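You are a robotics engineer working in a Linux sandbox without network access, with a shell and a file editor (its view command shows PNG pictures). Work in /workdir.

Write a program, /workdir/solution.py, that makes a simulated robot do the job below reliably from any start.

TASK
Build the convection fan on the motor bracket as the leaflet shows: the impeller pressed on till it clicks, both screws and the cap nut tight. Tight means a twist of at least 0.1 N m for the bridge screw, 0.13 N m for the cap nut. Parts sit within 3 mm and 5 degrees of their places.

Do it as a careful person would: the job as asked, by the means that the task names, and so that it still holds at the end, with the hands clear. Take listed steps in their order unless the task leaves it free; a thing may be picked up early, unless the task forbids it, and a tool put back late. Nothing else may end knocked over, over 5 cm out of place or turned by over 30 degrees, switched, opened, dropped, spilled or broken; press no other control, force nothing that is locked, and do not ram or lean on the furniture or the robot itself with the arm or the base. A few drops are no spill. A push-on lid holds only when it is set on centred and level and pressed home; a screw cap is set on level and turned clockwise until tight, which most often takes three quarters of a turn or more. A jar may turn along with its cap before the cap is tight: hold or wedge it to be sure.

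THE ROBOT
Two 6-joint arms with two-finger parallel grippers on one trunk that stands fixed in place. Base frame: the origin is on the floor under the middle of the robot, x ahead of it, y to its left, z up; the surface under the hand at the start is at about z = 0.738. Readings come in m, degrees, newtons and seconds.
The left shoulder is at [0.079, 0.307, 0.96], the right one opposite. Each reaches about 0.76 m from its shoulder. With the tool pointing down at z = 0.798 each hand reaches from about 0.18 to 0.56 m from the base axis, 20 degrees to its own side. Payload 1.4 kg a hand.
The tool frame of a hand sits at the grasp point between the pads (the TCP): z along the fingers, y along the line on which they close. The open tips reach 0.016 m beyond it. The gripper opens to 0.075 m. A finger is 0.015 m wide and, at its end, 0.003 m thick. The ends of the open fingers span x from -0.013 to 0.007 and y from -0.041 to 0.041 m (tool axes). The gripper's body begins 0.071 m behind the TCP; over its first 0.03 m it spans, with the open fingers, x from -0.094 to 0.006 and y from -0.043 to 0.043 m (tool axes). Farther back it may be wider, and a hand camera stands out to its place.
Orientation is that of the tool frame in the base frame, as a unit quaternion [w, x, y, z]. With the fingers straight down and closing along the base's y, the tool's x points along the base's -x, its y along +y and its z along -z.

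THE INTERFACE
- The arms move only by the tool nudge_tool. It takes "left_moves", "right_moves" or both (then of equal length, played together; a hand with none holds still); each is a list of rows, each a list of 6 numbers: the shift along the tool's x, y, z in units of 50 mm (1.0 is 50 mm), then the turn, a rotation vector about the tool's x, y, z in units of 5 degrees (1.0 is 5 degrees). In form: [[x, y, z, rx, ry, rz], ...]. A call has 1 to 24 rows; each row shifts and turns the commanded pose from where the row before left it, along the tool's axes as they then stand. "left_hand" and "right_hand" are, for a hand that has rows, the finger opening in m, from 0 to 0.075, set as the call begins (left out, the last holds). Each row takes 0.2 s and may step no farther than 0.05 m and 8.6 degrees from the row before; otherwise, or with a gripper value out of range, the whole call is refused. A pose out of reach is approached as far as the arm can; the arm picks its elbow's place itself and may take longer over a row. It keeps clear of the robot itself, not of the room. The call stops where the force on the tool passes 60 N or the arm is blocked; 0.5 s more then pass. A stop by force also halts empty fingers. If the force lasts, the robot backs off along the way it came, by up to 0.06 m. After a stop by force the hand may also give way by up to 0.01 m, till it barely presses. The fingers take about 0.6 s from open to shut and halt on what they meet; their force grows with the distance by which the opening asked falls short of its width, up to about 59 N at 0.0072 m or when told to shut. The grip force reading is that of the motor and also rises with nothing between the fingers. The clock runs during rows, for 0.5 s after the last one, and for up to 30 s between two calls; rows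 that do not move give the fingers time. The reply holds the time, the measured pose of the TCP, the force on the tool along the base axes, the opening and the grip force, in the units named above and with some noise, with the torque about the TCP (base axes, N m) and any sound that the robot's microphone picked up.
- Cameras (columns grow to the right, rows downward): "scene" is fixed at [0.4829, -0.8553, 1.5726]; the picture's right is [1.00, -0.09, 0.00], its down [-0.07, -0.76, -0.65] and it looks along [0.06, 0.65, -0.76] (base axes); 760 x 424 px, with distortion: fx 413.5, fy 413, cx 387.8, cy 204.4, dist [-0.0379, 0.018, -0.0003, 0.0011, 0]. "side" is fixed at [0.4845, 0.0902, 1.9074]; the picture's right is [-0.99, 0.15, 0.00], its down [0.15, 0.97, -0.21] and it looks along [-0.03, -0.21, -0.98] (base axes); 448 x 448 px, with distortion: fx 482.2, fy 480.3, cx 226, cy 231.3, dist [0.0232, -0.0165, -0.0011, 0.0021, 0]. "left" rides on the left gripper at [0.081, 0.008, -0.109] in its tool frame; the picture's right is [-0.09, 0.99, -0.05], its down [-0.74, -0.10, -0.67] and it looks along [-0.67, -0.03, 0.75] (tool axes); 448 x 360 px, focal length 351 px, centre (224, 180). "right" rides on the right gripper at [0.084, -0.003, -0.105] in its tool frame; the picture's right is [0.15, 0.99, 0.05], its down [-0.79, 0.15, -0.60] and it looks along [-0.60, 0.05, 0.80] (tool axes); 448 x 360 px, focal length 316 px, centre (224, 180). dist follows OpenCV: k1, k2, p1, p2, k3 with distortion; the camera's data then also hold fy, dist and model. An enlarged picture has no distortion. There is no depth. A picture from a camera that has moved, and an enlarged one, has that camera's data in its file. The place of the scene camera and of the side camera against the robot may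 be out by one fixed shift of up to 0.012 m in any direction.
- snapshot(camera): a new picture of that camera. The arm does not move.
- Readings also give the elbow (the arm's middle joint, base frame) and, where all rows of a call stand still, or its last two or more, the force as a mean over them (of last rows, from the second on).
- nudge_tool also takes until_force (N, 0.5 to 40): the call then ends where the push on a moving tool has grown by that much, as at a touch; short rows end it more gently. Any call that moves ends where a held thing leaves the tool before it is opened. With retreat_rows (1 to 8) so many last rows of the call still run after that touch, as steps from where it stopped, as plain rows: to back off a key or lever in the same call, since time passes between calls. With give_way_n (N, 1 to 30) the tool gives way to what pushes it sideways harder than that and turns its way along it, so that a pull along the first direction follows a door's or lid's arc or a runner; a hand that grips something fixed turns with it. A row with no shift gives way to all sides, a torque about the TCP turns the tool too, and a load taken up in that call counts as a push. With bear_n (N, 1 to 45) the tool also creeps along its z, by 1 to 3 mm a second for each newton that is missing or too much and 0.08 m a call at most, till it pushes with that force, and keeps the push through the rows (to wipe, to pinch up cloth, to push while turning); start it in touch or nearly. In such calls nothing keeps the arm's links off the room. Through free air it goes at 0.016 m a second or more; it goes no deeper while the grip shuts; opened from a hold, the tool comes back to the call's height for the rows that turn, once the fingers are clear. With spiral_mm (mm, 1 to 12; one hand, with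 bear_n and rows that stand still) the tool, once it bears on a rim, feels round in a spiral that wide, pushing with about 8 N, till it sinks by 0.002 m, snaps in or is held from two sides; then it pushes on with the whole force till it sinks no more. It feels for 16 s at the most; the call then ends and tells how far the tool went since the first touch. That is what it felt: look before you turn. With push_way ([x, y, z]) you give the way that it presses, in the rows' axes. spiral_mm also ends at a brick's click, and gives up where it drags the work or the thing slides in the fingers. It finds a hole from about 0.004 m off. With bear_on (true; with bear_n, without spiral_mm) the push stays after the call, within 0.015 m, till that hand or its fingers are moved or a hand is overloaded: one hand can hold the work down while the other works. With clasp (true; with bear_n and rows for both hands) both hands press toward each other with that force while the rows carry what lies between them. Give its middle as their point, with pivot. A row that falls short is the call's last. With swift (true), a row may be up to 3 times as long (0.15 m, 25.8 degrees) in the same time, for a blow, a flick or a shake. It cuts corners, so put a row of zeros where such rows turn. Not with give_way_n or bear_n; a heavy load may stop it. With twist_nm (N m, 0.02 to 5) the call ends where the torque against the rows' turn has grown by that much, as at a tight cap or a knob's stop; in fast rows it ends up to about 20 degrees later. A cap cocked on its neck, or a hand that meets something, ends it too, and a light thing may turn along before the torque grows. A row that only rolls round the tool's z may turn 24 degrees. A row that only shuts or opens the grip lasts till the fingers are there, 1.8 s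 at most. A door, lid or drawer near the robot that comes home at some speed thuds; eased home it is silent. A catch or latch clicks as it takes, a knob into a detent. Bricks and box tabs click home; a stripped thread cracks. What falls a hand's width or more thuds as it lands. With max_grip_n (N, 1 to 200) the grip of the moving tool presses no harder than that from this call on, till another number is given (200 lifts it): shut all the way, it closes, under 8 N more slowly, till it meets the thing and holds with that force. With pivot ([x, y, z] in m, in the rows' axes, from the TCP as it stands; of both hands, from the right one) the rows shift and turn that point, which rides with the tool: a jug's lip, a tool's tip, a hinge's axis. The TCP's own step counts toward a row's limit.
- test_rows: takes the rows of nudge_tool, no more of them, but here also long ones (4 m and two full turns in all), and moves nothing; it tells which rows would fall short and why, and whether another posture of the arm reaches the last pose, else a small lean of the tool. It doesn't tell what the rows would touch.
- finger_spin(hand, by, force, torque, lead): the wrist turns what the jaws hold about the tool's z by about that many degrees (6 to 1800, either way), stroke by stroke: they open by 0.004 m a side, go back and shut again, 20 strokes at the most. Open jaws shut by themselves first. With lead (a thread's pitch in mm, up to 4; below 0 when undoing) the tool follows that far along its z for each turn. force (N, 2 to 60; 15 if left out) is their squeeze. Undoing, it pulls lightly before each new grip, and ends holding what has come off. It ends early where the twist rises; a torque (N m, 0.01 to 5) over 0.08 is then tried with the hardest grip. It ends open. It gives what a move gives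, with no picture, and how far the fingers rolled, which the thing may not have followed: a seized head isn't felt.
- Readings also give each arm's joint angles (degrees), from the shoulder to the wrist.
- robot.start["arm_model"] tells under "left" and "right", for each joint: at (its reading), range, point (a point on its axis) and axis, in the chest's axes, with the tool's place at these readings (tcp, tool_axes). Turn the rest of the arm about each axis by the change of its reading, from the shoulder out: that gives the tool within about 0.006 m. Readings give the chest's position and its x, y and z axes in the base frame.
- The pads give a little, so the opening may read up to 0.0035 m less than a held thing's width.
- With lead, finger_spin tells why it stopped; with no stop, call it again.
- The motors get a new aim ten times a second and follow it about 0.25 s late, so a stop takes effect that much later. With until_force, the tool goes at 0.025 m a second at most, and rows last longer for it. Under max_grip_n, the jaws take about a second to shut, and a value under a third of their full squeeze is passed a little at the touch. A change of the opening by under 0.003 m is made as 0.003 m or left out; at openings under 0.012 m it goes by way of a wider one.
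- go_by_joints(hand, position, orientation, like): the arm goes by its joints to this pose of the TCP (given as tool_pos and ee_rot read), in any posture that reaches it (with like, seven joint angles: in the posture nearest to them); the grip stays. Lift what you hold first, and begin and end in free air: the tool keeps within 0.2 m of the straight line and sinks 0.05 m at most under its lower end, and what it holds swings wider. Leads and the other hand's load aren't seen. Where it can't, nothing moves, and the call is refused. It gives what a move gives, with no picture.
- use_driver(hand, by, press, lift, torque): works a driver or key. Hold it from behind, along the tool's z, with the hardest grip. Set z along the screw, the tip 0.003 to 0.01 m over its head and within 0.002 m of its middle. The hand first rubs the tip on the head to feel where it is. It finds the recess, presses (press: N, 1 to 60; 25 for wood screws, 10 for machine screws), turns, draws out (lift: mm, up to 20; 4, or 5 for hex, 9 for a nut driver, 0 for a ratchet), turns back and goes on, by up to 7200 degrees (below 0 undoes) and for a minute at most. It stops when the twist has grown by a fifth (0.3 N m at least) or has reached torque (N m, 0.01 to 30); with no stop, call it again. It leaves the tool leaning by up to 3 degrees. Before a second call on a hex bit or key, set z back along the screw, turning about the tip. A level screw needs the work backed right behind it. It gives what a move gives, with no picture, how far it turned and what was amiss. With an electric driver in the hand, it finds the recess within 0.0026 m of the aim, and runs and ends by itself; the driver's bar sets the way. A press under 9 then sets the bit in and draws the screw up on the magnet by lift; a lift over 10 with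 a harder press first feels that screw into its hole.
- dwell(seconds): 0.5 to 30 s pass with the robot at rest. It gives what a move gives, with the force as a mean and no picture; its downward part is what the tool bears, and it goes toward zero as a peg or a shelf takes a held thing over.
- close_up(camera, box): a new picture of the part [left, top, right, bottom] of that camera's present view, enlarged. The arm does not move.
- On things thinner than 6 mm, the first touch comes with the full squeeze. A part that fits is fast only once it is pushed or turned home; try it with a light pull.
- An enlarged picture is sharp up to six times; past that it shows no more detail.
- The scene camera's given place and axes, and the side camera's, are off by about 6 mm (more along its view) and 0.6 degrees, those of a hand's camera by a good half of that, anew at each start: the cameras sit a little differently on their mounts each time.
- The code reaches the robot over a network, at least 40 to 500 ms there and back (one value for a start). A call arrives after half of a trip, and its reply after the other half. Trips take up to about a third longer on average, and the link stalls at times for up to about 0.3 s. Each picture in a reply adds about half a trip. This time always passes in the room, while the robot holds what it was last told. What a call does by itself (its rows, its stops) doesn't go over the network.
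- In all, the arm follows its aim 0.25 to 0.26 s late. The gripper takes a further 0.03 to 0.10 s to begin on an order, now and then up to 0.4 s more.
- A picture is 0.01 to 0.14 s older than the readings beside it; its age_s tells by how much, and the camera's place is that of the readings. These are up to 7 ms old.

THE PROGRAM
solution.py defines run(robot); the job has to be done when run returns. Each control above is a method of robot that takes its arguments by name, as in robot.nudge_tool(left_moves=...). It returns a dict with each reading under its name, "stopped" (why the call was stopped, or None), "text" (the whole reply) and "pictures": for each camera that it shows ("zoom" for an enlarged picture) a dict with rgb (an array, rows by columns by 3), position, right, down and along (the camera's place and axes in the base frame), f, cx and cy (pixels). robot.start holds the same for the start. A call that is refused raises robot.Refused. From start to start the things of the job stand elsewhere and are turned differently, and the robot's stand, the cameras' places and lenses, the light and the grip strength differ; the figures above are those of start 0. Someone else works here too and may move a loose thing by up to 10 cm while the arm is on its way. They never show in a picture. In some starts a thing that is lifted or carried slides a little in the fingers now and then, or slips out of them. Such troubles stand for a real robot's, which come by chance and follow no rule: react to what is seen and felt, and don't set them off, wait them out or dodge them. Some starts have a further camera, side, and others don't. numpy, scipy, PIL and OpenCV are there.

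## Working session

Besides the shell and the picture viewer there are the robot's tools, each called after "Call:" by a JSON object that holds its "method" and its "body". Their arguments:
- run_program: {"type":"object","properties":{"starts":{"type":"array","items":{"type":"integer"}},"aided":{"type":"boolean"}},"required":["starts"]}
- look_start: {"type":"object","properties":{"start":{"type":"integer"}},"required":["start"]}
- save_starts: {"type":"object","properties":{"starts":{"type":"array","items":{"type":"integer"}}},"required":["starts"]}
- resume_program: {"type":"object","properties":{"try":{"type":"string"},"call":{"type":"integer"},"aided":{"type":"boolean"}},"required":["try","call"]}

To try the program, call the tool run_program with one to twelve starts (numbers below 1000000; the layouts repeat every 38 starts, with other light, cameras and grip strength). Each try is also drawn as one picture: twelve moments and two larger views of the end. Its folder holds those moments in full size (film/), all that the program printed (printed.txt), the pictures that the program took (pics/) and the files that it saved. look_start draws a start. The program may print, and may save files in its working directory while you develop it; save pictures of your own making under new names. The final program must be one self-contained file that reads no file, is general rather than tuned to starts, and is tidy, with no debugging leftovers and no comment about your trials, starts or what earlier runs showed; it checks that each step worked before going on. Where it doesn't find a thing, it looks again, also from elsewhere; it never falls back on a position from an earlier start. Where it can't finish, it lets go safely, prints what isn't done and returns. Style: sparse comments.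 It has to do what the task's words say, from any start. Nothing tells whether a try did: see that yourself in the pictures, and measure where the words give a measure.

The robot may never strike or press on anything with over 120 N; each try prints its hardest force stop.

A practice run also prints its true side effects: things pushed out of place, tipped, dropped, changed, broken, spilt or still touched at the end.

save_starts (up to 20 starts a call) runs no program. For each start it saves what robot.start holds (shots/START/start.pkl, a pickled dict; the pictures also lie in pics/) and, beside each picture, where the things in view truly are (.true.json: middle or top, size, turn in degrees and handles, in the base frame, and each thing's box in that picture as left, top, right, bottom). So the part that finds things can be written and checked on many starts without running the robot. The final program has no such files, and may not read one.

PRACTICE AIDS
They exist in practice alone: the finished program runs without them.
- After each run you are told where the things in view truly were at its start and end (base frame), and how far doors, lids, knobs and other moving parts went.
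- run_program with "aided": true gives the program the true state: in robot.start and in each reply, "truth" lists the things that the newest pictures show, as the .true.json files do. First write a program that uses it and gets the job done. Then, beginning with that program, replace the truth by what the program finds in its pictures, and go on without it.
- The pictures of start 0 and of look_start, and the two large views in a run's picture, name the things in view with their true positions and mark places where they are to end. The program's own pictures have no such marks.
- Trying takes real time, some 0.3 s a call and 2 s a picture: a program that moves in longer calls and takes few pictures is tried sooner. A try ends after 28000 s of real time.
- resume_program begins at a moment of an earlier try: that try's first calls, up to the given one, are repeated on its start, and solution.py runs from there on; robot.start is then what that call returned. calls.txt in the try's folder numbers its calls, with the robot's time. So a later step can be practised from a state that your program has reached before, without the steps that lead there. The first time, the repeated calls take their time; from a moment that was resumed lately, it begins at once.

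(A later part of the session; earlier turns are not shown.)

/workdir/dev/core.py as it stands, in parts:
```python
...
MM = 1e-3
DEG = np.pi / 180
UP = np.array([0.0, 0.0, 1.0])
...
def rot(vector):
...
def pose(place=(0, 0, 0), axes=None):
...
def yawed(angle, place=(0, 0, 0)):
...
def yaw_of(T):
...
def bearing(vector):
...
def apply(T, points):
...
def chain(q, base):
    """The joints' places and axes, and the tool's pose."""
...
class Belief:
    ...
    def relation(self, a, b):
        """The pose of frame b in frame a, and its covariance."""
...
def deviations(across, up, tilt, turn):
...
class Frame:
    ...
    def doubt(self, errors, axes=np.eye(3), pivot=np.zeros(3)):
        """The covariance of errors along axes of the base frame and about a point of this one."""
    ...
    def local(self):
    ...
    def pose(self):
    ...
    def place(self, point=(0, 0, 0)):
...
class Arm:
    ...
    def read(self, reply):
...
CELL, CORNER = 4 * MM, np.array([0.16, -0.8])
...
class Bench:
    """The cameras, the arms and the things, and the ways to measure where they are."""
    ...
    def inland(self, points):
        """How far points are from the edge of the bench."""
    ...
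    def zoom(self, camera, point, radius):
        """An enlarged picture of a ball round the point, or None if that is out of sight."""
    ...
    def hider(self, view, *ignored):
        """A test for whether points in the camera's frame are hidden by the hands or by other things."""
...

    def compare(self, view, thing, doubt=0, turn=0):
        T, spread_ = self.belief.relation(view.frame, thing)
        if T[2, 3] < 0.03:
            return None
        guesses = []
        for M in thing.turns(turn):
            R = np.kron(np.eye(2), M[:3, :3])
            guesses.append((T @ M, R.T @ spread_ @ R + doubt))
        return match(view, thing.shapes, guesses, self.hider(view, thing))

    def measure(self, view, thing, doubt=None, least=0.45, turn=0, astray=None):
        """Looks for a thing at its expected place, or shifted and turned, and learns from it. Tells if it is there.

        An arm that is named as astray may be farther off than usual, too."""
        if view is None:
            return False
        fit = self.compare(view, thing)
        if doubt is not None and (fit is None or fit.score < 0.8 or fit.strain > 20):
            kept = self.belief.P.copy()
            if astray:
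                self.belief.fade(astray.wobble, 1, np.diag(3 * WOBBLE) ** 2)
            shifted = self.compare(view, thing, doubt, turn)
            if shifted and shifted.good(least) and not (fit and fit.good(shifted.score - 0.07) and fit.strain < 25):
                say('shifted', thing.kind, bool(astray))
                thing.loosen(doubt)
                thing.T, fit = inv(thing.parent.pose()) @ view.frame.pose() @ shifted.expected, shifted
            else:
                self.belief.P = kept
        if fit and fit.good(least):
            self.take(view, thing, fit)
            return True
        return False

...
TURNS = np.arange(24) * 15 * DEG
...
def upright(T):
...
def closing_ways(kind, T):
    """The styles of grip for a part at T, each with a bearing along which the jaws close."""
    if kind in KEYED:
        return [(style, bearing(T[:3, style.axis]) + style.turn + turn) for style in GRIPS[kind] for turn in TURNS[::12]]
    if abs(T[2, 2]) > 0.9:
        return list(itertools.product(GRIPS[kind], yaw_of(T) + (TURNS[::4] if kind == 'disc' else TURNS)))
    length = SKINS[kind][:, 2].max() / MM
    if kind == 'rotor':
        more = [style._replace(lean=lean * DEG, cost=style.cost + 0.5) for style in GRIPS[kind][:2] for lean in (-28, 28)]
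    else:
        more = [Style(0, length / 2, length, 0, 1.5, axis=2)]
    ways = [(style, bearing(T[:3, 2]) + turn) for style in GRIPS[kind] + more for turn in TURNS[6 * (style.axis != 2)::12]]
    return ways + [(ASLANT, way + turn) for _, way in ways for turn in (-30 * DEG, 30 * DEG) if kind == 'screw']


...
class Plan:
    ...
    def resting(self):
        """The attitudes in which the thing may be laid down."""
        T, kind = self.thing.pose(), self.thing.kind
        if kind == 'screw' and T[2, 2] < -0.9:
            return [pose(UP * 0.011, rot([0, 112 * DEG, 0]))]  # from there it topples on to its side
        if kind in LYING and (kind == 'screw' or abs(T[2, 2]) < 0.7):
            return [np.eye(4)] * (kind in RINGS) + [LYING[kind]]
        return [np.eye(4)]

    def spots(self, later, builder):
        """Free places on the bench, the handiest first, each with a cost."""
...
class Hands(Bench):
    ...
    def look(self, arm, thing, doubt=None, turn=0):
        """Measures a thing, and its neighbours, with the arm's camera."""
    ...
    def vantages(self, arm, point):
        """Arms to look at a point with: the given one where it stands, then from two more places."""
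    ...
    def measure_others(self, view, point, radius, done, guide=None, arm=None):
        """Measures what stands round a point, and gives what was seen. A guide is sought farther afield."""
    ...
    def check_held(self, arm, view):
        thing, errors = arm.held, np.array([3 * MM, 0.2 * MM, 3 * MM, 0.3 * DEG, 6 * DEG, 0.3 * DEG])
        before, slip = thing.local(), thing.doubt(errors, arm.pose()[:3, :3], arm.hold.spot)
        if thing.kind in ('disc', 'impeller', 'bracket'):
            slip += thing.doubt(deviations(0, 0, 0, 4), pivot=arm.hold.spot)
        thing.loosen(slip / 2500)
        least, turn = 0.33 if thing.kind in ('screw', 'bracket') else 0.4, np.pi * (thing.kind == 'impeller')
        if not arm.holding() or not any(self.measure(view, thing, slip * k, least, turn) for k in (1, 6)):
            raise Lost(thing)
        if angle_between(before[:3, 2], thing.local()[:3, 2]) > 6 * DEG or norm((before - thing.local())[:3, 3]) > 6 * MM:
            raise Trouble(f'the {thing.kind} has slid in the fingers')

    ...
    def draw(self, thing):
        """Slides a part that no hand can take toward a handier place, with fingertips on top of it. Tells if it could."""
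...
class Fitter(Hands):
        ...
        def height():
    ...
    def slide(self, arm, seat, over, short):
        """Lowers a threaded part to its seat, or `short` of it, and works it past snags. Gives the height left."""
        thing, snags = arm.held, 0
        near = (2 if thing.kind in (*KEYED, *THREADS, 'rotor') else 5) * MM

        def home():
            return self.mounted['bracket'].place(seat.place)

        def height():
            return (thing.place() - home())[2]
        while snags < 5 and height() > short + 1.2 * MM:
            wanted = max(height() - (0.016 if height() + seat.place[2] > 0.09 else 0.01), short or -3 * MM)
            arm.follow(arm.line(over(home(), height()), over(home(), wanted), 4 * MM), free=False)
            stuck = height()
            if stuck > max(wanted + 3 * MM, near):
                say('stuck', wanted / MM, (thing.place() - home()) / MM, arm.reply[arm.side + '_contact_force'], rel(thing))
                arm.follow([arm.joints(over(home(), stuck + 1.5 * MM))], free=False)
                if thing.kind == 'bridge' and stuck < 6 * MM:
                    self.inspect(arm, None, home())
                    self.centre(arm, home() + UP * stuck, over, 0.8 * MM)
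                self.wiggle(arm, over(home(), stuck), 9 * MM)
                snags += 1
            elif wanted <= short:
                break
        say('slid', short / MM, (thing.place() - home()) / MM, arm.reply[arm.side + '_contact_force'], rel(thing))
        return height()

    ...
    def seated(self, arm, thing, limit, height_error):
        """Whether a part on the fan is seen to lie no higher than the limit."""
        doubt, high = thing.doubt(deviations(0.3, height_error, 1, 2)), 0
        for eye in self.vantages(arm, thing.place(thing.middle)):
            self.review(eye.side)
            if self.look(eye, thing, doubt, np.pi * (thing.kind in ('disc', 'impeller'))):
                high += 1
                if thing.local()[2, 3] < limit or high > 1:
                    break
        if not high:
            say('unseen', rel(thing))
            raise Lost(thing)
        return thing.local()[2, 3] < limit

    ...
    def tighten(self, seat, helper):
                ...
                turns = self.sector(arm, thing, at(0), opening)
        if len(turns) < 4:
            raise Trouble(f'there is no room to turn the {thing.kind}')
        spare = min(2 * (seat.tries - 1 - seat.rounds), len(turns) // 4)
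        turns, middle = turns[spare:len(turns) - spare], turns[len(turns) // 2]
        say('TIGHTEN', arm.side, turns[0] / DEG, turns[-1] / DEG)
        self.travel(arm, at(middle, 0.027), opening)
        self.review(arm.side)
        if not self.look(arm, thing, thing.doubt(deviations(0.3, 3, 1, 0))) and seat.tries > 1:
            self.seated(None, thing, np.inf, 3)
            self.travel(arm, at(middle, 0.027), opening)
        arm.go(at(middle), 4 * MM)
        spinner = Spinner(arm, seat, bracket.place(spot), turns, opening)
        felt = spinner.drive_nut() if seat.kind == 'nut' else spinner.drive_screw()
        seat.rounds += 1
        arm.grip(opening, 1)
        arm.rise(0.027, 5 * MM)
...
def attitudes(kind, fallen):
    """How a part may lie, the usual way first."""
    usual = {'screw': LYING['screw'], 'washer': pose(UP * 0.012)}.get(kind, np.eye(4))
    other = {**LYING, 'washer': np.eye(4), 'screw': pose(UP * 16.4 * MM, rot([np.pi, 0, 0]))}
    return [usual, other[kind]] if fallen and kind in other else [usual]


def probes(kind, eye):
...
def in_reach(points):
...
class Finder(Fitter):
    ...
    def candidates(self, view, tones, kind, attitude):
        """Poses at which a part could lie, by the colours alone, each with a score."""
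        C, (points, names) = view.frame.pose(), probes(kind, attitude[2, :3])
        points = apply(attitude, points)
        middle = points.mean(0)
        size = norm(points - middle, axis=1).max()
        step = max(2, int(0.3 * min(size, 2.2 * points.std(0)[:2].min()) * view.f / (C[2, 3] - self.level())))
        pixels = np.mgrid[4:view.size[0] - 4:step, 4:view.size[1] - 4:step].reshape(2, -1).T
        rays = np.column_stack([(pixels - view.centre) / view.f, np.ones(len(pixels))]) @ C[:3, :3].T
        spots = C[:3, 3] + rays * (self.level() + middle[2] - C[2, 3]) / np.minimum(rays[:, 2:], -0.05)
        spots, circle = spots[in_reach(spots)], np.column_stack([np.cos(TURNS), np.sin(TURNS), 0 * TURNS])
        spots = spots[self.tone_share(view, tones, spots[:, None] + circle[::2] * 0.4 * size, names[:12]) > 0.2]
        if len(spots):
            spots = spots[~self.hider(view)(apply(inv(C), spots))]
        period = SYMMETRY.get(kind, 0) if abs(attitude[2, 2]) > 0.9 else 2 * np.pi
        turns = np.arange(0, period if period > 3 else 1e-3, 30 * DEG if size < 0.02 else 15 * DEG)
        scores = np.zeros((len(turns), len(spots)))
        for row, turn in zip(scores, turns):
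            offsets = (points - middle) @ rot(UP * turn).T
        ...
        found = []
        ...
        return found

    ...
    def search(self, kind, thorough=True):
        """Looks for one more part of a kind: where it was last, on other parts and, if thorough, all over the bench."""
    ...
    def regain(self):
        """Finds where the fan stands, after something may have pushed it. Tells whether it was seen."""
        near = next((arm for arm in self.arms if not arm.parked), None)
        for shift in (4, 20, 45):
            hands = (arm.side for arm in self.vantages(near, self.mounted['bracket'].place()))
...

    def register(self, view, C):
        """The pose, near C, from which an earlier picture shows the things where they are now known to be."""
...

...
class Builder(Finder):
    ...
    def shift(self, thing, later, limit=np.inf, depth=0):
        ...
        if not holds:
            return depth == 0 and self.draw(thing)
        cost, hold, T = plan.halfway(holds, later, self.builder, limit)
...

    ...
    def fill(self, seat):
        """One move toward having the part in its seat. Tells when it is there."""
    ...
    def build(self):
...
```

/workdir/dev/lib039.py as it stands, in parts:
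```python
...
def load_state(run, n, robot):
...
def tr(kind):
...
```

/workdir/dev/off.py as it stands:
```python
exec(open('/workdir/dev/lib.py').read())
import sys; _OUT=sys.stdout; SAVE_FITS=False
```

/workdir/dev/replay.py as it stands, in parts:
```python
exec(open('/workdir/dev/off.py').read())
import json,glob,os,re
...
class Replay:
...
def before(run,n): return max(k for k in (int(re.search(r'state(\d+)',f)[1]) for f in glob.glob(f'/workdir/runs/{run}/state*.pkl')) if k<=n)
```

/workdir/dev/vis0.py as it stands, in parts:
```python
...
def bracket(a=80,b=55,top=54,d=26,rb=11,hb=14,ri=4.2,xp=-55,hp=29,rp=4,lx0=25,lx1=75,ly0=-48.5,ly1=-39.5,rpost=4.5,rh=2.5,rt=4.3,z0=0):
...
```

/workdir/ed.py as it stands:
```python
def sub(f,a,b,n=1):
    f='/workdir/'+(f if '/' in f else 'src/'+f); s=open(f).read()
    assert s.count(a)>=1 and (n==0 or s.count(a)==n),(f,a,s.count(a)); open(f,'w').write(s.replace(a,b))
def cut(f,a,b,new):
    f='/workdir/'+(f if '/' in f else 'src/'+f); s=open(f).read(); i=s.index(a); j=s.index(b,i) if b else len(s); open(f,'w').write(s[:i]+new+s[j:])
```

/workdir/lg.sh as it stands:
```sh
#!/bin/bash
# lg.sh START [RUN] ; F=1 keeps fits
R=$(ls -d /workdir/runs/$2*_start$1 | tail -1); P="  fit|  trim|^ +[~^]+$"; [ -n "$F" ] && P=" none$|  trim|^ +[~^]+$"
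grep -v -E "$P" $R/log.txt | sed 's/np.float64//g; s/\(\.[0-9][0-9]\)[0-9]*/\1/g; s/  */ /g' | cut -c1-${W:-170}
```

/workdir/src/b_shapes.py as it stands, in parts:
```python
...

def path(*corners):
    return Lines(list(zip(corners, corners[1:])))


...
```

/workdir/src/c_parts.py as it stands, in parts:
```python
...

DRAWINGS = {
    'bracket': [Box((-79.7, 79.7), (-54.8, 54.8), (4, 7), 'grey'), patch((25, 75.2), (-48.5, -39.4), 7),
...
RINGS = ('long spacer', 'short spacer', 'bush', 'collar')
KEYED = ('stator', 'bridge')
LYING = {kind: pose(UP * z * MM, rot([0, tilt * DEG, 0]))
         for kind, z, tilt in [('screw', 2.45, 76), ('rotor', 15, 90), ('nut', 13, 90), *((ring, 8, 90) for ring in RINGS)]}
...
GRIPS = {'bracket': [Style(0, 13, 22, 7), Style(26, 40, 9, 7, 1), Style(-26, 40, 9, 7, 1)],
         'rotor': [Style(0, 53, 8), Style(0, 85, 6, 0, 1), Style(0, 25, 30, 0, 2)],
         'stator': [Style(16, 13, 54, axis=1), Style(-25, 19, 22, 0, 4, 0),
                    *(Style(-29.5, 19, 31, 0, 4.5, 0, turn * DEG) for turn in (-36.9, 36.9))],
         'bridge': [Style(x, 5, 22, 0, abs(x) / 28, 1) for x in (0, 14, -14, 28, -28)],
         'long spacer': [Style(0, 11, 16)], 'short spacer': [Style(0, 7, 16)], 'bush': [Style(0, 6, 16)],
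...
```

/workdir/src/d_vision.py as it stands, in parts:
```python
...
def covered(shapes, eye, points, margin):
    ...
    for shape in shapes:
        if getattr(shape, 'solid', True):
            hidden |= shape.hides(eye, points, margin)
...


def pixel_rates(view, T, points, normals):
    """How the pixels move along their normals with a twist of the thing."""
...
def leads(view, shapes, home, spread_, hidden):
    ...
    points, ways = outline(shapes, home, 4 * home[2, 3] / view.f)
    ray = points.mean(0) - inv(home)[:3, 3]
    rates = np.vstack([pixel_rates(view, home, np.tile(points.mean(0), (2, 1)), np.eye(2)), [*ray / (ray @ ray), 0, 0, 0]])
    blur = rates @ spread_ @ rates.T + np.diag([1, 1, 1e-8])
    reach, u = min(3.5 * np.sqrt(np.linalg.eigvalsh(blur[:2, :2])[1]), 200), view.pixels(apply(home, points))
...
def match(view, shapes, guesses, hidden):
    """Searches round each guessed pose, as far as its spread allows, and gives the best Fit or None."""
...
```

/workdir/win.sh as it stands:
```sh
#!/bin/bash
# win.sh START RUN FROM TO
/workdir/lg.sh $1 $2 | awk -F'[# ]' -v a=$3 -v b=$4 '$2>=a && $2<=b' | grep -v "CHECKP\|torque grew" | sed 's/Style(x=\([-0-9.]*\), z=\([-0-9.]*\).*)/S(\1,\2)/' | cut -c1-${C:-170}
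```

```bash
cd /workdir && python3 - <<'E'
exec(open('/workdir/ed.py').read())
sub('d_vision.py','''    ray = points.mean(0) - inv(home)[:3, 3]
    rates = np.vstack([pixel_rates(view, home, np.tile(points.mean(0), (2, 1)), np.eye(2)), [*ray / (ray @ ray), 0, 0, 0]])
''','''    middle = points.mean(0)
    ray = middle - inv(home)[:3, 3]
    rates = np.vstack([pixel_rates(view, home, np.tile(middle, (2, 1)), np.eye(2)), np.append(ray, np.cross(middle, ray)) / (ray @ ray)])
''')
sub('b_shapes.py','''def path(*corners):''','''class Placed:
    """A shape at a pose."""

    def __init__(self, shape, T):
        self.shape, self.T, self.back, self.solid = shape, T, inv(T), shape.solid

    def edges(self, eye, gap):
        points, ways = self.shape.edges(apply(self.back, eye), gap)
        return apply(self.T, points), ways @ self.back[:3, :3]

    def hides(self, eye, points, margin):
        return self.shape.hides(apply(self.back, eye), apply(self.back, points), margin)


def path(*corners):''')
sub('d_vision.py',"if getattr(shape, 'solid', True):","if shape.solid:")
sub('g_world.py','''    def compare(self, view, thing, doubt=0, turn=0):
''','''    def compare(self, view, thing, doubt=0, turn=0, riders=()):
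''')
sub('g_world.py','''        return match(view, thing.shapes, guesses, self.hider(view, thing))

    def measure(self, view, thing, doubt=None, least=0.45, turn=0, astray=None):
        """Looks for a thing at its expected place, or shifted and turned, and learns from it. Tells if it is there.

        An arm that is named as astray may be farther off than usual, too."""
        if view is None:
            return False
        fit = self.compare(view, thing)
''','''        shapes = [Placed(shape, rider.local()) for rider in riders for shape in rider.shapes
                  if rider.kind in KEYED or isinstance(shape, Round)]
        return match(view, thing.shapes + shapes, guesses, self.hider(view, thing, *riders))

    def measure(self, view, thing, doubt=None, least=0.45, turn=0, astray=None, riders=()):
        """Looks for a thing at its expected place, or shifted and turned, and learns from it. Tells if it is there.

        An arm that is named as astray may be farther off than usual, too. Riders count as parts of the thing."""
        if view is None:
            return False
        fit = self.compare(view, thing, riders=riders)
''')
sub('g_world.py',"shifted = self.compare(view, thing, doubt, turn)","shifted = self.compare(view, thing, doubt, turn, riders)")
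cut('k_find.py','''        near = next((arm for arm in self.arms if not arm.parked), None)
''','''    def register(''','''        bracket, near = self.mounted['bracket'], next((arm for arm in self.arms if not arm.parked), None)
        riders = [thing for thing in self.things if thing.parent is bracket]
        for shift, turn in ((4, 0), (20, 35 * DEG), (45, np.pi)):
            for camera in itertools.chain((arm.side for arm in self.vantages(near, bracket.place())), self.fixed):
                view = self.zoom(camera, bracket.place(UP * 0.04), 0.074 + 2 * shift * MM)
                if self.measure(view, bracket, bracket.doubt(deviations(shift, 0, 0, 3)), 0.5, turn, riders=riders):
                    self.measure_others(view, bracket.place(), 0.13, None)
                    return True
        return False

''')
sub('k_find.py','''    other = {**LYING, 'washer': np.eye(4), 'screw': pose(UP * 16.4 * MM, rot([np.pi, 0, 0]))}
    return [usual, other[kind]] if fallen and kind in other else [usual]
''','''    other = {**LYING, 'washer': np.eye(4), 'screw': pose(UP * 16.4 * MM, rot([np.pi, 0, 0]))}
    capsized = [pose(UP * 15.3 * MM, rot([0, 164 * DEG, 0]))] * (kind == 'nut')
    return [usual, other[kind], *capsized] if fallen and kind in other else [usual]
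''')
sub('k_find.py','''        spots, circle = spots[in_reach(spots)], np.column_stack([np.cos(TURNS), np.sin(TURNS), 0 * TURNS])
''','''        spots = spots[in_reach(spots) & (self.shore is None or self.inland(spots + [CELL, 0, 0]) > 0)]
        circle = np.column_stack([np.cos(TURNS), np.sin(TURNS), 0 * TURNS])
''')
sub('i_plan.py','''    if abs(T[2, 2]) > 0.9:
        return list(itertools.product(GRIPS[kind], yaw_of(T) + (TURNS[::4] if kind == 'disc' else TURNS)))
''','''    if kind == 'nut' and not upright(T):
        return list(itertools.product(GRIPS[kind], bearing(T[:3, 1]) + TURNS[::12]))
    if abs(T[2, 2]) > 0.9:
        return list(itertools.product(GRIPS[kind], yaw_of(T) + TURNS[::{'disc': 4, 'nut': 2}.get(kind, 1)]))
''')
sub('i_plan.py','''        if kind in LYING and (kind == 'screw' or abs(T[2, 2]) < 0.7):
            return [np.eye(4)] * (kind in RINGS) + [LYING[kind]]
''','''        if kind in LYING and (kind == 'screw' or T[2, 2] < 0.7):
            return [np.eye(4)] * (kind in (*RINGS, 'nut')) + [LYING[kind]]
''')
sub('j_skills.py',"if thing.kind in ('disc', 'impeller', 'bracket'):","if thing.kind in (*SPINNING, 'bracket'):")
sub('j_skills.py',"np.pi * (thing.kind == 'impeller')","np.pi * (thing.kind in ('impeller', 'nut'))")
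sub('j_skills.py',"np.pi * (thing.kind in ('disc', 'impeller'))","np.pi * (thing.kind in SPINNING)")
sub('c_parts.py',"KEYED = ('stator', 'bridge')\n","KEYED, SPINNING = ('stator', 'bridge'), ('disc', 'impeller', 'nut')\n")
sub('j_skills.py',"if not self.look(arm, thing, thing.doubt(deviations(0.3, 3, 1, 0))) and seat.tries > 1:","if not self.look(arm, thing, thing.doubt(deviations(0.3, 3, 1, 5)), np.pi) and seat.tries > 1:")
sub('j_skills.py',"doubt, high = thing.doubt(deviations(0.3, height_error, 1, 2)), 0","doubt, high = thing.doubt(deviations(0.3, height_error, 1, 6 if thing.kind == 'nut' else 2)), 0")
sub('j_skills.py',"        while snags < 5 and height() > short + 1.2 * MM:","        while snags < 5 and (height() > short + 1.2 * MM or thing.kind == 'nut'):")
sub('l_job.py',"return depth == 0 and self.draw(thing)","return depth == 0 and thing.parent is self.top and self.draw(thing)")
E
./build.sh dev/full.py; cat > /tmp/t8.py <<'E'
# refit saved pictures with the new code, following the belief of the old run
import sys,pickle,re,glob
old={}
src=open('/workdir/dev/replay.py').read().replace("exec(open('/workdir/dev/off.py').read())","exec(open('/workdir/dev/lib039.py').read()); import sys; SAVE_FITS=False")
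exec(src); _OUT=sys.stdout
new={}; exec(open('/workdir/dev/core.py').read(),new)
s,a,b=map(int,sys.argv[1:4]); run=f'039_start{s}'
B=load_state(run,before(run,a),Replay(run,b)); seat=next(x for x in B.seats if not x.done)
_say=say
def say(*a): pass
_cmp=Bench.compare
def compare(self,view,thing,doubt=0,turn=0):
    fit=_cmp(self,view,thing,doubt,turn)
    if thing.kind==seat.kind and _N[0]>=a and fit:
        T,sp=self.belief.relation(view.frame,thing); G=[]
        nut=thing.kind=='nut'
        for k in ((-1,0,1) if nut else (0,)):
            M=yawed(k*10*DEG); R=np.kron(np.eye(2),M[:3,:3]); G.append((T@M,R.T@(sp+doubt)@R+np.diag([0,0,0,0,0,nut*(5*DEG)**2])))
        f=new['match'](view,new['DRAWINGS'][thing.kind],G,self.hider(view,thing)); C=view.frame.pose()
        if f: print(_N[0],thing.kind,'held' if thing.parent in self.arms else '    ',np.ndim(doubt),f'old {fit.score:.2f} new {f.score:.2f} strain {f.strain:4.1f}',C[:3,:3]@(f.T-fit.T)[:3,3]/MM)
        if f: cv2.imwrite(f'/tmp/rp/g{_N[0]}.jpg',draw(view,[(new['DRAWINGS'][thing.kind],f.T,(0,0,255),None)],2))
    return fit
Bench.compare=compare
try:
    while not B.fill(seat): pass
except (End,Trouble) as e: print('end',e)
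E
python3 /tmp/t8.py 7 962 983; python3 /tmp/t8.py 3 835 865;  python3 /tmp/t8.py 16 1130 1160
```

```text
838 washer      0 old 0.94 new 0.93 strain  1.4 [ 0. -0.  0.]
839 washer      0 old 0.94 new 0.94 strain  0.4 [-0. -0.  0.]
end the washer has slid in the fingers
```

```bash
cd /workdir && python3 - <<'E'
s=open('/tmp/t8.py').read()
s=s.replace("    while not B.fill(seat): pass\n","    for seat in B.seats:\n        while not seat.done: B.fill(seat)\n")
open('/tmp/t8.py','w').write(s)
E
python3 /tmp/t8.py 7 962 983; for s in 4 16 18; do n=$(./lg.sh $s 039 | grep "PICK nut" | tail -1 | cut -d' ' -f1 | tr -d '#'); python3 /tmp/t8.py $s $n $((n+32)); done
```

```text
965 nut      0 old 0.80 new 0.90 strain  0.6 [0.   0.27 0.5 ]
965 nut      2 old 0.74 new 0.91 strain  0.4 [-0.02  0.31  0.59]
968 nut      0 old 0.65 new 0.87 strain  3.7 [0.03 0.35 0.53]
968 nut      2 old 0.68 new 0.88 strain  1.7 [0.03 0.43 0.66]
976 nut held 0 old 0.42 new 0.51 strain 16.8 [-0.17  0.02  0.28]
976 nut held 2 old 0.45 new 0.97 strain  8.1 [-2.42 -1.42  5.74]
979 nut held 0 old 0.35 new 0.45 strain  1.0 [-0.04  0.01 -0.02]
979 nut held 2 old 0.39 new 0.86 strain  6.8 [-1.98 -1.03  4.46]
979 nut held 0 old 0.35 new 0.45 strain  1.0 [-0.04  0.01 -0.02]
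979 nut held 2 old 0.44 new 0.96 strain  2.1 [-1.99 -0.93  4.44]
end 984
800 nut      0 old 0.75 new 0.87 strain  3.3 [-0.1  -0.01  0.17]
800 nut      2 old 0.81 new 0.87 strain  0.2 [-0.12 -0.01  0.19]
803 nut      0 old 0.67 new 0.85 strain  1.8 [-0.11 -0.06  0.12]
803 nut      2 old 0.67 new 0.85 strain  1.7 [-0.2  -0.04  0.27]
808 nut held 0 old 0.80 new 0.85 strain  1.0 [-0.08 -0.11  0.16]
811 nut held 0 old 0.76 new 0.85 strain  1.2 [-0.09 -0.09  0.16]
811 nut held 2 old 0.78 new 0.85 strain  0.6 [-0.23 -0.21  0.43]
819 nut      0 old 0.87 new 0.94 strain  7.0 [-0.11 -0.11  0.29]
820 nut      0 old 0.67 new 0.87 strain  2.6 [-0.16 -0.06  0.27]
820 nut      2 old 0.67 new 0.87 strain  0.5 [-0.27 -0.1   0.45]
825 nut      0 old 0.87 new 0.80 strain  3.1 [-0.12  0.03  0.08]
827 nut      0 old 0.79 new 0.81 strain  2.1 [-0.04 -0.02 -0.02]
830 nut      0 old 0.92 new 0.91 strain  7.3 [0.   0.01 0.03]
end 831
1134 nut      0 old 0.89 new 0.95 strain  5.8 [ 0.15 -0.06  0.28]
1137 nut      0 old 0.78 new 0.93 strain  2.2 [ 0.23 -0.15  0.36]
1137 nut      2 old 0.79 new 0.95 strain  4.0 [ 0.31 -0.18  0.51]
1143 nut held 0 old 0.76 new 0.84 strain  8.4 [-0.12 -0.15  0.28]
1143 nut held 2 old 0.76 new 0.86 strain  4.9 [-0.26 -0.3   0.6 ]
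1146 nut held 0 old 0.71 new 0.84 strain  4.9 [ 0.06 -0.   -0.09]
1146 nut held 2 old 0.72 new 0.84 strain  0.9 [-0.09 -0.18  0.28]
1154 nut      0 old 0.87 new 0.90 strain  2.0 [-0.11 -0.04  0.24]
1155 nut      0 old 0.59 new 0.87 strain  9.8 [-0.15 -0.06  0.17]
1155 nut      2 old 0.63 new 0.89 strain  0.1 [-0.13 -0.22  0.38]
1160 nut      0 old 0.79 new 0.81 strain  0.7 [-0.13  0.06  0.07]
1162 nut      0 old 0.78 new 0.79 strain  1.6 [ 0.03 -0.02 -0.02]
end 1164
1249 nut      0 old 0.78 new 0.89 strain  5.3 [-0.05 -0.08  0.19]
1249 nut      2 old 0.77 new 0.89 strain  1.3 [-0.07 -0.12  0.3 ]
1252 nut      0 old 0.68 new 0.87 strain  1.5 [-0.05 -0.15  0.21]
1252 nut      2 old 0.68 new 0.87 strain  1.0 [-0.11 -0.24  0.4 ]
1258 nut held 0 old 0.65 new 0.87 strain  2.7 [-0.16 -0.12  0.3 ]
1258 nut held 2 old 0.66 new 0.85 strain  0.7 [-0.4  -0.31  0.77]
1261 nut held 0 old 0.61 new 0.84 strain  2.3 [ 0.01  0.03 -0.07]
1261 nut held 2 old 0.61 new 0.84 strain  0.6 [-0.11 -0.16  0.32]
1270 nut      0 old 0.84 new 0.87 strain  4.1 [-0.05 -0.09  0.27]
1271 nut      0 old 0.28 new 0.30 strain  1.6 [-0.07 -0.06  0.18]
1271 nut      2 old 0.64 new 0.85 strain  0.7 [ 0.08 -0.15  0.3 ]
1276 nut      0 old 0.83 new 0.84 strain  3.9 [-0.11  0.02  0.03]
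1278 nut      0 old 0.81 new 0.80 strain  0.6 [ 0.   -0.06 -0.01]
end 1280
```

```bash
cd /workdir && cat > /tmp/t9.py <<'E'
import sys,pickle,re,glob,time
src=open('/workdir/dev/replay.py').read().replace("exec(open('/workdir/dev/off.py').read())","exec(open('/workdir/dev/lib039.py').read()); import sys; SAVE_FITS=False")
exec(src); _OUT=sys.stdout
new={}; exec(open('/workdir/dev/core.py').read(),new)
s,a,b=map(int,sys.argv[1:4]); run=f'039_start{s}'
B=load_state(run,before(run,a),Replay(run,b))
def say(*a): pass
def CHECKPOINT(*a): pass
_cmp=Bench.compare
def compare(self,view,thing,doubt=0,turn=0):
    fit=_cmp(self,view,thing,doubt,turn)
    if thing.kind=='bracket' and _N[0]>=a and np.ndim(doubt)==0:
        riders=[t for t in self.things if t.parent is thing]
        new['Round']=Round
        for shift,turn in ((4,0),(20,35*DEG),(45,np.pi))[:int(sys.argv[4])]:
            t=time.time(); f=new['Bench'].compare(self,view,thing,thing.doubt(deviations(shift,0,0,3)),turn,riders)
            if f: T=view.frame.pose()@f.T; print(_N[0],view.cam,len(riders),shift,f'old {fit.score if fit else 0:.2f} new {f.score:.2f} n {f.count} share {f.share:.2f} strain {f.strain:4.1f}',T[:3,3]/MM,round(yaw_of(T)/DEG),tr('bracket'),f'{time.time()-t:.1f}s')
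    return fit
Bench.compare=compare
try: B.build()
except (End,Trouble) as e: print('end',e)
E
python3 /tmp/t9.py 5 655 673 3; python3 /tmp/t9.py 4 690 832 1
```

```text
660 right 9 4 old 0.89 new 0.30 n 302 share 0.32 strain  4.9 [379.87 130.9  739.17] -118 [([368, 166, 769], 152.0, 0)] 0.2s
660 right 9 20 old 0.89 new 0.20 n 293 share 0.32 strain  2.6 [384.48 128.93 739.31] -108 [([368, 166, 769], 152.0, 0)] 0.6s
660 right 9 45 old 0.89 new 0.18 n 483 share 0.57 strain  1.4 [372.21 171.5  737.18] -22 [([368, 166, 769], 152.0, 0)] 2.1s
664 left 9 4 old 0.11 new 0.17 n 733 share 0.96 strain  3.2 [386.36 137.68 737.23] -118 [([368, 166, 769], 152.0, 0)] 0.1s
664 left 9 20 old 0.11 new 0.20 n 705 share 0.91 strain 13.2 [399.07 157.58 734.04] -118 [([368, 166, 769], 152.0, 0)] 0.5s
664 left 9 45 old 0.11 new 0.29 n 680 share 0.88 strain  1.1 [398.19 149.14 736.8 ] 153 [([368, 166, 769], 152.0, 0)] 1.6s
666 left 9 4 old 0.31 new 0.18 n 517 share 0.68 strain 11.9 [377.74 126.57 735.21] -118 [([368, 166, 769], 152.0, 0)] 0.1s
666 left 9 20 old 0.31 new 0.19 n 696 share 0.96 strain  6.9 [395.   181.48 738.29] -117 [([368, 166, 769], 152.0, 0)] 0.5s
666 left 9 45 old 0.31 new 0.55 n 549 share 0.85 strain  2.5 [369.61 166.25 737.67] 152 [([368, 166, 769], 152.0, 0)] 1.6s
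667 scene 9 4 old 0.14 new 0.17 n 919 share 0.85 strain  7.9 [385.4  124.25 737.39] -116 [([368, 166, 769], 152.0, 0)] 0.1s
667 scene 9 20 old 0.14 new 0.23 n 977 share 0.91 strain  2.9 [369.54 163.1  737.39] -144 [([368, 166, 769], 152.0, 0)] 0.7s
667 scene 9 45 old 0.14 new 0.49 n 904 share 0.85 strain  2.1 [369.04 161.78 737.4 ] 152 [([368, 166, 769], 152.0, 0)] 1.9s
668 side 9 4 old 0.09 new 0.11 n 907 share 0.84 strain  0.5 [379.78 136.97 737.39] -116 [([368, 166, 769], 152.0, 0)] 0.1s
668 side 9 20 old 0.09 new 0.16 n 930 share 0.87 strain  4.5 [408.76 166.45 737.38] -117 [([368, 166, 769], 152.0, 0)] 0.7s
668 side 9 45 old 0.09 new 0.58 n 801 share 0.84 strain  2.1 [369.41 163.22 737.42] 152 [([368, 166, 769], 152.0, 0)] 1.8s
670 left 9 4 old 0.35 new 0.12 n 502 share 0.92 strain  1.8 [381.61 138.93 736.78] -115 [([368, 166, 769], 152.0, 0)] 0.1s
670 left 9 20 old 0.35 new 0.16 n 588 share 1.00 strain  5.0 [417.87 158.59 736.98] -111 [([368, 166, 769], 152.0, 0)] 0.5s
670 left 9 45 old 0.35 new 0.66 n 507 share 0.91 strain  3.8 [366.31 168.66 737.5 ] 152 [([368, 166, 769], 152.0, 0)] 1.3s
672 left 9 4 old 0.15 new 0.20 n 743 share 1.00 strain  3.9 [378.71 127.96 737.47] -118 [([368, 166, 769], 152.0, 0)] 0.1s
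672 left 9 20 old 0.15 new 0.19 n 688 share 0.96 strain  2.3 [391.84 152.07 737.18] -118 [([368, 166, 769], 152.0, 0)] 0.5s
672 left 9 45 old 0.15 new 0.62 n 494 share 0.69 strain  3.3 [371.62 170.87 737.19] 152 [([368, 166, 769], 152.0, 0)] 1.4s
673 scene 9 4 old 0.15 new 0.21 n 723 share 0.83 strain  8.2 [385.28 124.03 737.39] -116 [([368, 166, 769], 152.0, 0)] 0.1s
673 scene 9 20 old 0.15 new 0.27 n 768 share 0.90 strain  2.8 [369.47 162.69 737.39] -145 [([368, 166, 769], 152.0, 0)] 0.5s
673 scene 9 45 old 0.15 new 0.56 n 721 share 0.84 strain  0.6 [368.95 161.41 737.39] 152 [([368, 166, 769], 152.0, 0)] 1.6s
end 674
709 right 11 4 old 0.78 new 0.52 n 659 share 0.87 strain  1.6 [ 382.68 -139.3   733.72] -63 [([386, -140, 764], -64.0, 0)] 0.1s
710 right 11 4 old 0.71 new 0.58 n 588 share 0.53 strain  0.1 [ 383.02 -140.06  732.86] -63 [([386, -140, 764], -64.0, 0)] 0.1s
738 right 12 4 old 0.96 new 0.57 n 713 share 0.95 strain  0.9 [ 382.38 -140.16  733.5 ] -63 [([386, -140, 764], -64.0, 0)] 0.1s
749 right 12 4 old 0.99 new 0.99 n 12 share 0.02 strain  0.1 [ 382.69 -137.95  732.88] -64 [([386, -140, 764], -64.0, 0)] 0.1s
750 right 12 4 old 0.99 new 0.99 n 12 share 0.02 strain  0.1 [ 382.69 -137.95  732.88] -64 [([386, -140, 764], -64.0, 0)] 0.1s
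751 scene 12 4 old 0.99 new 0.56 n 437 share 0.45 strain  0.1 [ 383.26 -139.33  732.95] -63 [([386, -140, 764], -64.0, 0)] 0.1s
752 side 12 4 old 0.76 new 0.95 n 26 share 0.03 strain  0.0 [ 383.12 -139.    732.93] -64 [([386, -140, 764], -64.0, 0)] 0.1s
755 right 12 4 old 0.99 new 0.99 n 27 share 0.05 strain  0.9 [ 381.76 -139.06  733.3 ] -63 [([386, -140, 764], -64.0, 0)] 0.1s
770 right 13 4 old 0.75 new 0.71 n 152 share 0.76 strain  4.9 [ 382.05 -139.23  734.28] -64 [([386, -140, 764], -64.0, 0)] 0.1s
771 right 13 4 old 0.98 new 0.76 n 137 share 0.72 strain  1.1 [ 382.44 -138.79  733.2 ] -63 [([386, -140, 764], -64.0, 0)] 0.1s
797 right 14 4 old 0.00 new 0.60 n 162 share 0.51 strain  2.3 [ 384.32 -138.8   733.69] -62 [([386, -140, 764], -64.0, 0)] 0.1s
819 right 15 4 old 0.98 new 0.67 n 171 share 0.67 strain 10.7 [ 381.53 -141.14  734.01] -64 [([386, -140, 764], -64.0, 0)] 0.1s
825 left 15 4 old 0.00 new 0.48 n 321 share 0.55 strain  1.5 [ 381.95 -139.82  733.37] -64 [([386, -140, 764], -64.0, 0)] 0.1s
827 left 15 4 old 0.00 new 0.69 n 444 share 0.62 strain  1.7 [ 381.64 -140.48  733.12] -64 [([386, -140, 764], -64.0, 0)] 0.1s
830 right 15 4 old 0.00 new 0.79 n 161 share 0.62 strain  1.7 [ 381.26 -138.76  733.01] -63 [([386, -140, 764], -64.0, 0)] 0.1s
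end 833
```

```bash
cd /workdir && python3 - <<'E'
exec(open('/workdir/ed.py').read())
sub('k_find.py',"0.5, turn, riders=riders)","0.43, turn, riders=riders)")
E
C=150 ./win.sh 2 039 785 985 | grep -v "REPLY" | cut -c1-120 | head -100
```

```text
#785 peck screw 1 [-0.69 0.47 0.09] [-1.0, -0.2, 2.3] T(27,-2,64 y-47 t1)
#786 wiggled [ 0.93 -0.06 0.54] T(28,-1,64 y-48 t1)
#797 peck screw 2 [ 1.16 0.28 -0.26] [1.0, -0.5, 2.7] T(27,-2,64 y-48 t1)
#798 wiggled [ 1.45 0.08 -0.83] T(28,-1,62 y-48 t1)
#806 peck screw 3 [ 0.98 0.18 -0.15] [-1.2, 0.1, 2.7] T(28,-2,64 y-48 t1)
#807 wiggled [ 1.31 0.82 -1.05] T(28,-1,62 y-48 t1)
#818 peck screw 4 [0.19 2.08 0.14] [-1.0, -0.1, 2.5] T(27,-2,64 y-47 t1)
#819 wiggled [1.26 1.74 0.19] T(28,-1,64 y-48 t1)
#822 peck screw 5 [ 0.97 0.12 -0.12] [-0.3, -0.4, 2.2] T(29,-2,64 y-48 t0)
#823 wiggled [ 1.75 0.65 -1.41] T(28,-1,62 y-48 t1)
#834 peck screw 6 [ 0.89 -0.49 -0.12] [-1.0, 0.2, 2.5] T(28,-3,64 y-47 t1)
#835 wiggled [ 2.27 -0.29 0.24] T(28,-2,64 y-48 t1)
#835 TROUBLE the screw does not go on []
#840 shifted bracket False
#840 MOUNT screw right short 0.0 q [ 22.78 24.51 69.44 -72.52 -5.06 -4.48]
#845 touch [0.76 0.57 0.55] [-1.4, -0.3, 1.3]
#846 touch [2.88 1.11 0.7 ] [-0.6, 0.7, 2.3]
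#852 peck screw 0 [ 0.6 -0.27 0.4 ] [-0.3, 0.3, 3.0] T(27,-3,64 y-47 t0)
#853 wiggled [ 1.92 -0.04 1.2 ] T(29,-1,64 y-47 t0)
#858 peck screw 1 [ 0.4 -0.18 0.13] [0.4, -0.8, 3.0] T(27,-3,64 y-47 t1)
#859 wiggled [2.19 0.68 0.86] T(28,-0,64 y-47 t0)
#866 peck screw 2 [ 1.86 -0.31 0.16] [-0.1, 0.3, 2.3] T(28,-1,64 y-47 t0)
#867 wiggled [ 2.25 -0.04 -1.14] T(28,-1,62 y-47 t0)
#877 peck screw 3 [0.7 0.14 0.11] [-0.8, 0.7, 2.9] T(27,-2,64 y-47 t0)
#878 wiggled [ 1.79 -0.77 0.95] T(29,-2,64 y-48 t0)
#882 peck screw 4 [0.56 0.48 0.26] [-0.8, -1.0, 3.1] T(26,-2,64 y-47 t1)
#883 wiggled [ 2.09 -0.29 1.21] T(29,-2,64 y-47 t0)
#887 peck screw 5 [ 1.2 -0.23 0.51] [-0.8, -0.6, 3.5] T(28,-2,64 y-47 t0)
#888 wiggled [ 3.11 -0.87 1.02] T(31,-2,64 y-48 t1)
#890 shifted bridge True
#893 peck screw 6 [-0.46 1.2 0.48] [-0.6, -0.6, 2.1] T(26,-2,64 y-47 t1)
#894 wiggled [1.85 0.3 1.23] T(29,-2,64 y-47 t0)
#894 TROUBLE the screw does not go on []
#899 MOUNT screw right short 0.0 q [ 22.59 24.41 69.53 -72.53 -5.09 -4.64]
#904 touch [1.02 0.88 0.67] [-0.4, -0.7, 2.3]
#913 peck screw 0 [ 0.36 -0.21 0.23] [-1.2, -0.4, 3.1] T(27,-2,64 y-46 t0)
#914 wiggled [1.82 0.25 0.85] T(28,-0,64 y-47 t0)
#917 peck screw 1 [ 0.67 0.91 -0.02] [0.8, -0.5, 4.2] T(28,-1,64 y-46 t0)
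#918 wiggled [1.75 0.52 0.14] T(28,-1,63 y-47 t0)
#920 shifted bridge True
#923 peck screw 2 [ 0.91 -0.83 0.32] [-0.2, -0.7, 2.2] T(29,-2,64 y-47 t0)
#924 wiggled [ 2.45 -1.59 1.21] T(30,-1,64 y-47 t0)
#928 peck screw 3 [-0.59 1.27 0.43] [-0.3, 0.4, 2.1] T(26,-2,64 y-46 t1)
#929 wiggled [1.39 1.18 1.14] T(28,-1,64 y-47 t0)
#931 shifted bridge True
#935 peck screw 4 [1.43 0.16 0.38] [-1.0, -0.2, 1.7] T(28,-2,64 y-47 t1)
#936 wiggled [2.79 0.57 0.45] T(28,-1,63 y-47 t0)
#939 peck screw 5 [ 0.1 -0.48 0.66] [-1.5, -0.4, 3.5] T(29,-4,64 y-47 t1)
#940 wiggled [ 1.99 -1.5 1.36] T(30,-3,64 y-47 t0)
#945 peck screw 6 [0.74 0.92 0.45] [-1.0, -0.2, 2.6] T(26,-2,64 y-46 t0)
#946 wiggled [3.25 0.62 1.11] T(28,-0,64 y-47 t1)
#946 TROUBLE the screw does not go on []
#951 SET DOWN screw [ 421.8 -250. 740.79] 0.24 q [ 6.8 55.27 -13.67 56.53 -1.42 3.74]
#956 lower [-1.68 -0.07 -2.55] [-2.1, 0.1, 1.4] [([395, -91, 801], -45.0, 0), ([430, -248, 746], -86.0, 76)]
#957 lower [-1.57 -0.05 -2.86] [0.1, -0.2, 1.6] [([395, -91, 801], -45.0, 0), ([430, -249, 746], -86.0, 76)]
#962 PLAN screw 1.34
#962 PICK screw [ 419.16 -249.1 740.79] right tilt -18.0 room 10.00 cost 0.08 S(0,13.8) q [ 6.66 65.94 -30.
#968 pick miss [-0.52 0.01 1.09]
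#969 width 9.2 58.2 [([395, -91, 801], -45.0, 0), ([429, -247, 746], -83.0, 76)]
#970 MOUNT screw right short 0.0 q [ 22.49 16.3 62.64 -47.38 -5.26 -4.8 ]
#976 touch [0.41 0.94 0.24] [-0.8, 0.4, 1.4]
#977 touch [3.69 1.21 0.15] [-0.9, -0.4, 2.8]
#980 shifted bridge True
#983 peck screw 0 [ 0.25 -0.99 -0.57] [-0.2, 0.2, 2.2] T(28,-1,64 y-47 t2)
#984 wiggled [ 1.09 -1.58 -2.26] T(28,-1,61 y-47 t2)
#985 slid 0.0 [0.87 0.65 1.19] [-2.1, -1.5, 5.1] T(26,-0,59 y-48 t1)
```

```bash
cd /workdir && cat > dev/pecks.py <<'E'
import re,glob,sys,numpy as np,collections
kind=sys.argv[1]
for d in sorted(sum((glob.glob(f'/workdir/runs/{r}_start*') for r in sys.argv[2:]),[])):
    cur=None
    for l in open(d+'/log.txt'):
        if ' MOUNT ' in l:
            cur=None
            if f'MOUNT {kind}' in l:
                q=[float(x) for x in re.search(r'q \[(.*)\]',l)[1].split()]; cur=dict(n=l.split()[0],q=q,z=[],xy=[])
        elif cur and re.search(' (peck|wiggled) ',l):
            v=[float(x) for x in re.search(r'\[([^\]]*)\]',l)[1].split()]; cur['z'].append(('/' if 'wigg' in l else ' ')+f'{-v[2]:.1f}')
        elif cur and (' slid ' in l or 'TROUBLE' in l):
            q=cur['q']; v=re.search(r'\[([^\]]*)\]',l)[1].split()[:2] if 'TROUBLE' not in l else l.split('TROUBLE the')[1][:30].strip()
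            print(d[14:].replace('_start','-'),cur['n'],f'tilt {90-q[1]-q[2]-q[3]:.0f} q5 {q[4]:.0f} q6 {q[5]:.0f}',''.join(cur['z']),v if isinstance(v,str) else ','.join(v)); cur=None
E
python3 dev/pecks.py screw 037 038 039
```

```text
037-12 #410 tilt 60 q5 2 q6 1  0.8/3.2 -0.35,-1.64
037-2 #550 tilt 67 q5 7 q6 1  4.2 -0.09,0.54
037-2 #702 tilt 3 q5 -25 q6 108  left arm finds no free way []
037-2 #707 tilt 3 q5 -25 q6 109  left arm finds no free way []
037-2 #712 tilt 3 q5 -25 q6 109  left arm finds no free way []
037-2 #740 tilt -18 q5 -26 q6 49  0.2/3.2 -2.99,1.96
037-3 #494 tilt -14 q5 -27 q6 61  2.4 1.59,2.29
037-3 #647 tilt 59 q5 -1 q6 -2  0.8/1.6 0.8/0.9 0.9/2.6 1.27,-0.06
037-4 #447 tilt 47 q5 -5 q6 -8  1.2/2.3 1.71,-2.23
037-4 #659 tilt 51 q5 -18 q6 -17  3.7 0.3,0.38
037-5 #432 tilt -24 q5 29 q6 -48  4.3 -1.9,-0.63
037-5 #589 tilt -24 q5 -27 q6 44  0.3/-0.7 4.3 0.05,1.45
037-7 #605 tilt 6 q5 -37 q6 101  3.7 1.93,1.32
037-7 #750 tilt -3 q5 -38 q6 85  1.2/5.0 0.63,1.38
037-8 #670 tilt -17 q5 41 q6 -67  1.7/2.9 0.07,-1.36
037-8 #745 tilt 53 q5 -10 q6 -12  4.2 -1.51,0.14
037-9 #464 tilt -21 q5 -38 q6 58  3.2 -0.29,-0.04
037-9 #642 tilt 67 q5 5 q6 1  0.3/-0.8 4.4 -1.3,-0.93
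038-0 #401 tilt 38 q5 2 q6 -1  0.9/1.2 4.1 1.52,-0.6
038-0 #526 tilt -22 q5 -39 q6 57  2.1/5.3 -0.36,0.23
038-1 #599 tilt -14 q5 -26 q6 55  2.4 0.19,1.6
038-1 #728 tilt 53 q5 8 q6 7  1.9/2.7 -0.54,-1.34
038-10 #483 tilt -21 q5 -38 q6 56  4.5 -0.72,1.97
038-10 #598 tilt -14 q5 21 q6 -55  2.4 -1.39,0.4
038-11 #532 tilt -10 q5 -34 q6 67  3.3 0.18,0.48
038-11 #688 tilt -16 q5 24 q6 -47  3.5 -1.35,-0.09
038-13 #538 tilt -25 q5 28 q6 -46  4.5 -0.29,-0.32
038-13 #728 tilt -18 q5 19 q6 -44  fan is not in sight []
038-13 #742 tilt -17 q5 19 q6 -46  4.8 -1.86,1.06
038-14 #432 tilt -15 q5 40 q6 -65  3.9 -1.75,-1.41
038-14 #545 tilt -15 q5 22 q6 -48  0.4/5.0 0.9,-0.33
038-15 #401 tilt -18 q5 -13 q6 32  0.1/3.7 -2.83,-0.03
038-15 #505 tilt -24 q5 28 q6 -40  3.2 0.01,-0.81
038-16 #483 tilt 59 q5 -1 q6 -2  1.1/1.3 3.2 0.03,-0.25
038-16 #612 tilt 12 q5 -44 q6 106  1.3/0.7 1.3/0.8 1.5/0.8 1.8/0.9 2.2 -1.07,-1.21
038-17 #492 tilt 50 q5 12 q6 12  3.6 0.53,0.19
038-17 #631 tilt 56 q5 -14 q6 -7  0.5/1.4 0.8/2.9 1.39,1.26
038-18 #704 tilt 41 q5 -0 q6 -4  4.2 1.3,-1.13
038-19 #699 tilt 59 q5 6 q6 3  6.2 -2.01,3.19
038-19 #784 tilt 59 q5 -16 q6 -9  -0.8/-1.0 -0.1/-0.8 0.2/-0.9 -2.0/-0.6 1.7/3.4 1.34,1.75
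038-19 #898 tilt 58 q5 7 q6 3  1.4/0.7 6.7 -0.76,1.5
038-6 #492 tilt -15 q5 31 q6 -55  2.2/3.4 1.27,-1.47
039-13 #535 tilt -25 q5 28 q6 -45  3.9 -2.3,-0.02
039-16 #711 tilt 58 q5 -2 q6 -2  3.9 1.06,-1.47
039-16 #853 tilt 12 q5 -43 q6 106  -0.1/-0.8 -0.52,1.76
039-18 #588 tilt -19 q5 25 q6 -54  4.2 -0.55,-1.41
039-18 #746 tilt 50 q5 -18 q6 -22  1.1/2.0 0.7/0.7 1.1/2.0 1.5/0.7 1.1/2.0 0.8/1.1 0.7/0.3 screw does not go on []
039-18 #799 tilt 49 q5 -19 q6 -22  0.7/1.0 0.6/0.7 0.7/0.9 0.7/0.8 1.1/1.9 0.9/0.4 0.8/0.6 screw does not go on []
039-18 #854 tilt 49 q5 -19 q6 -22  0.8/0.4 1.1/0.5 0.4/0.3 0.9/0.3 1.2/1.8 0.8/-0.1 1.0/1.4 screw does not go on []
039-18 #936 tilt 49 q5 -18 q6 -22  0.4/2.9 2.59,1.97
039-19 #728 tilt 44 q5 7 q6 5  3.9 0.07,0.49
039-19 #882 tilt 70 q5 -7 q6 -2  screw has slid in the fingers
039-19 #897 tilt 63 q5 -6 q6 -3  2.9 -0.16,0.06
039-2 #607 tilt 68 q5 4 q6 -0  3.2 0.51,0.42
039-2 #766 tilt 69 q5 -5 q6 -4  0.8/2.1 -0.1/-0.5 0.3/0.8 0.1/1.1 -0.1/-0.2 0.1/1.4 0.1/-0.2 screw does not go on []
039-2 #840 tilt 69 q5 -5 q6 -4  -0.4/-1.2 -0.1/-0.9 -0.2/1.1 -0.1/-0.9 -0.3/-1.2 -0.5/-1.0 -0.5/-1.2 screw does not go on []
039-2 #899 tilt 69 q5 -5 q6 -5  -0.2/-0.8 0.0/-0.1 -0.3/-1.2 -0.4/-1.1 -0.4/-0.5 -0.7/-1.4 -0.5/-1.1 screw does not go on []
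039-2 #970 tilt 58 q5 -5 q6 -5  0.6/2.3 0.87,0.65
039-3 #424 tilt 67 q5 -11 q6 -6  0.2/2.3 2.38,1.68
039-3 #589 tilt -16 q5 27 q6 -58  2.3 -0.61,-2.05
039-4 #423 tilt 47 q5 7 q6 4  5.0 -0.26,-1.19
039-4 #575 tilt 50 q5 -19 q6 -19  3.3 -1.19,-0.35
039-5 #444 tilt -24 q5 29 q6 -48  5.4 -1.49,1.29
039-5 #533 tilt 49 q5 22 q6 16  -0.3/-1.1 -0.5/-1.2 1.8/1.1 2.6 1.77,-0.81
039-6 #634 tilt 56 q5 27 q6 22  0.8/-0.3 0.5/-0.6 1.1/2.4 1.04,0.7
039-7 #577 tilt 8 q5 -38 q6 102  1.8/5.9 2.04,0.31
039-7 #696 tilt -4 q5 -38 q6 83  -0.1/4.1 1.91,0.94
039-8 #642 tilt -17 q5 41 q6 -67  3.8 -0.59,-0.25
039-8 #764 tilt 53 q5 -10 q6 -12  3.1 0.76,-0.72
039-9 #473 tilt -21 q5 -39 q6 59  2.6 -0.45,1.16
039-9 #604 tilt 67 q5 5 q6 1  3.3 -0.1,-0.32
```

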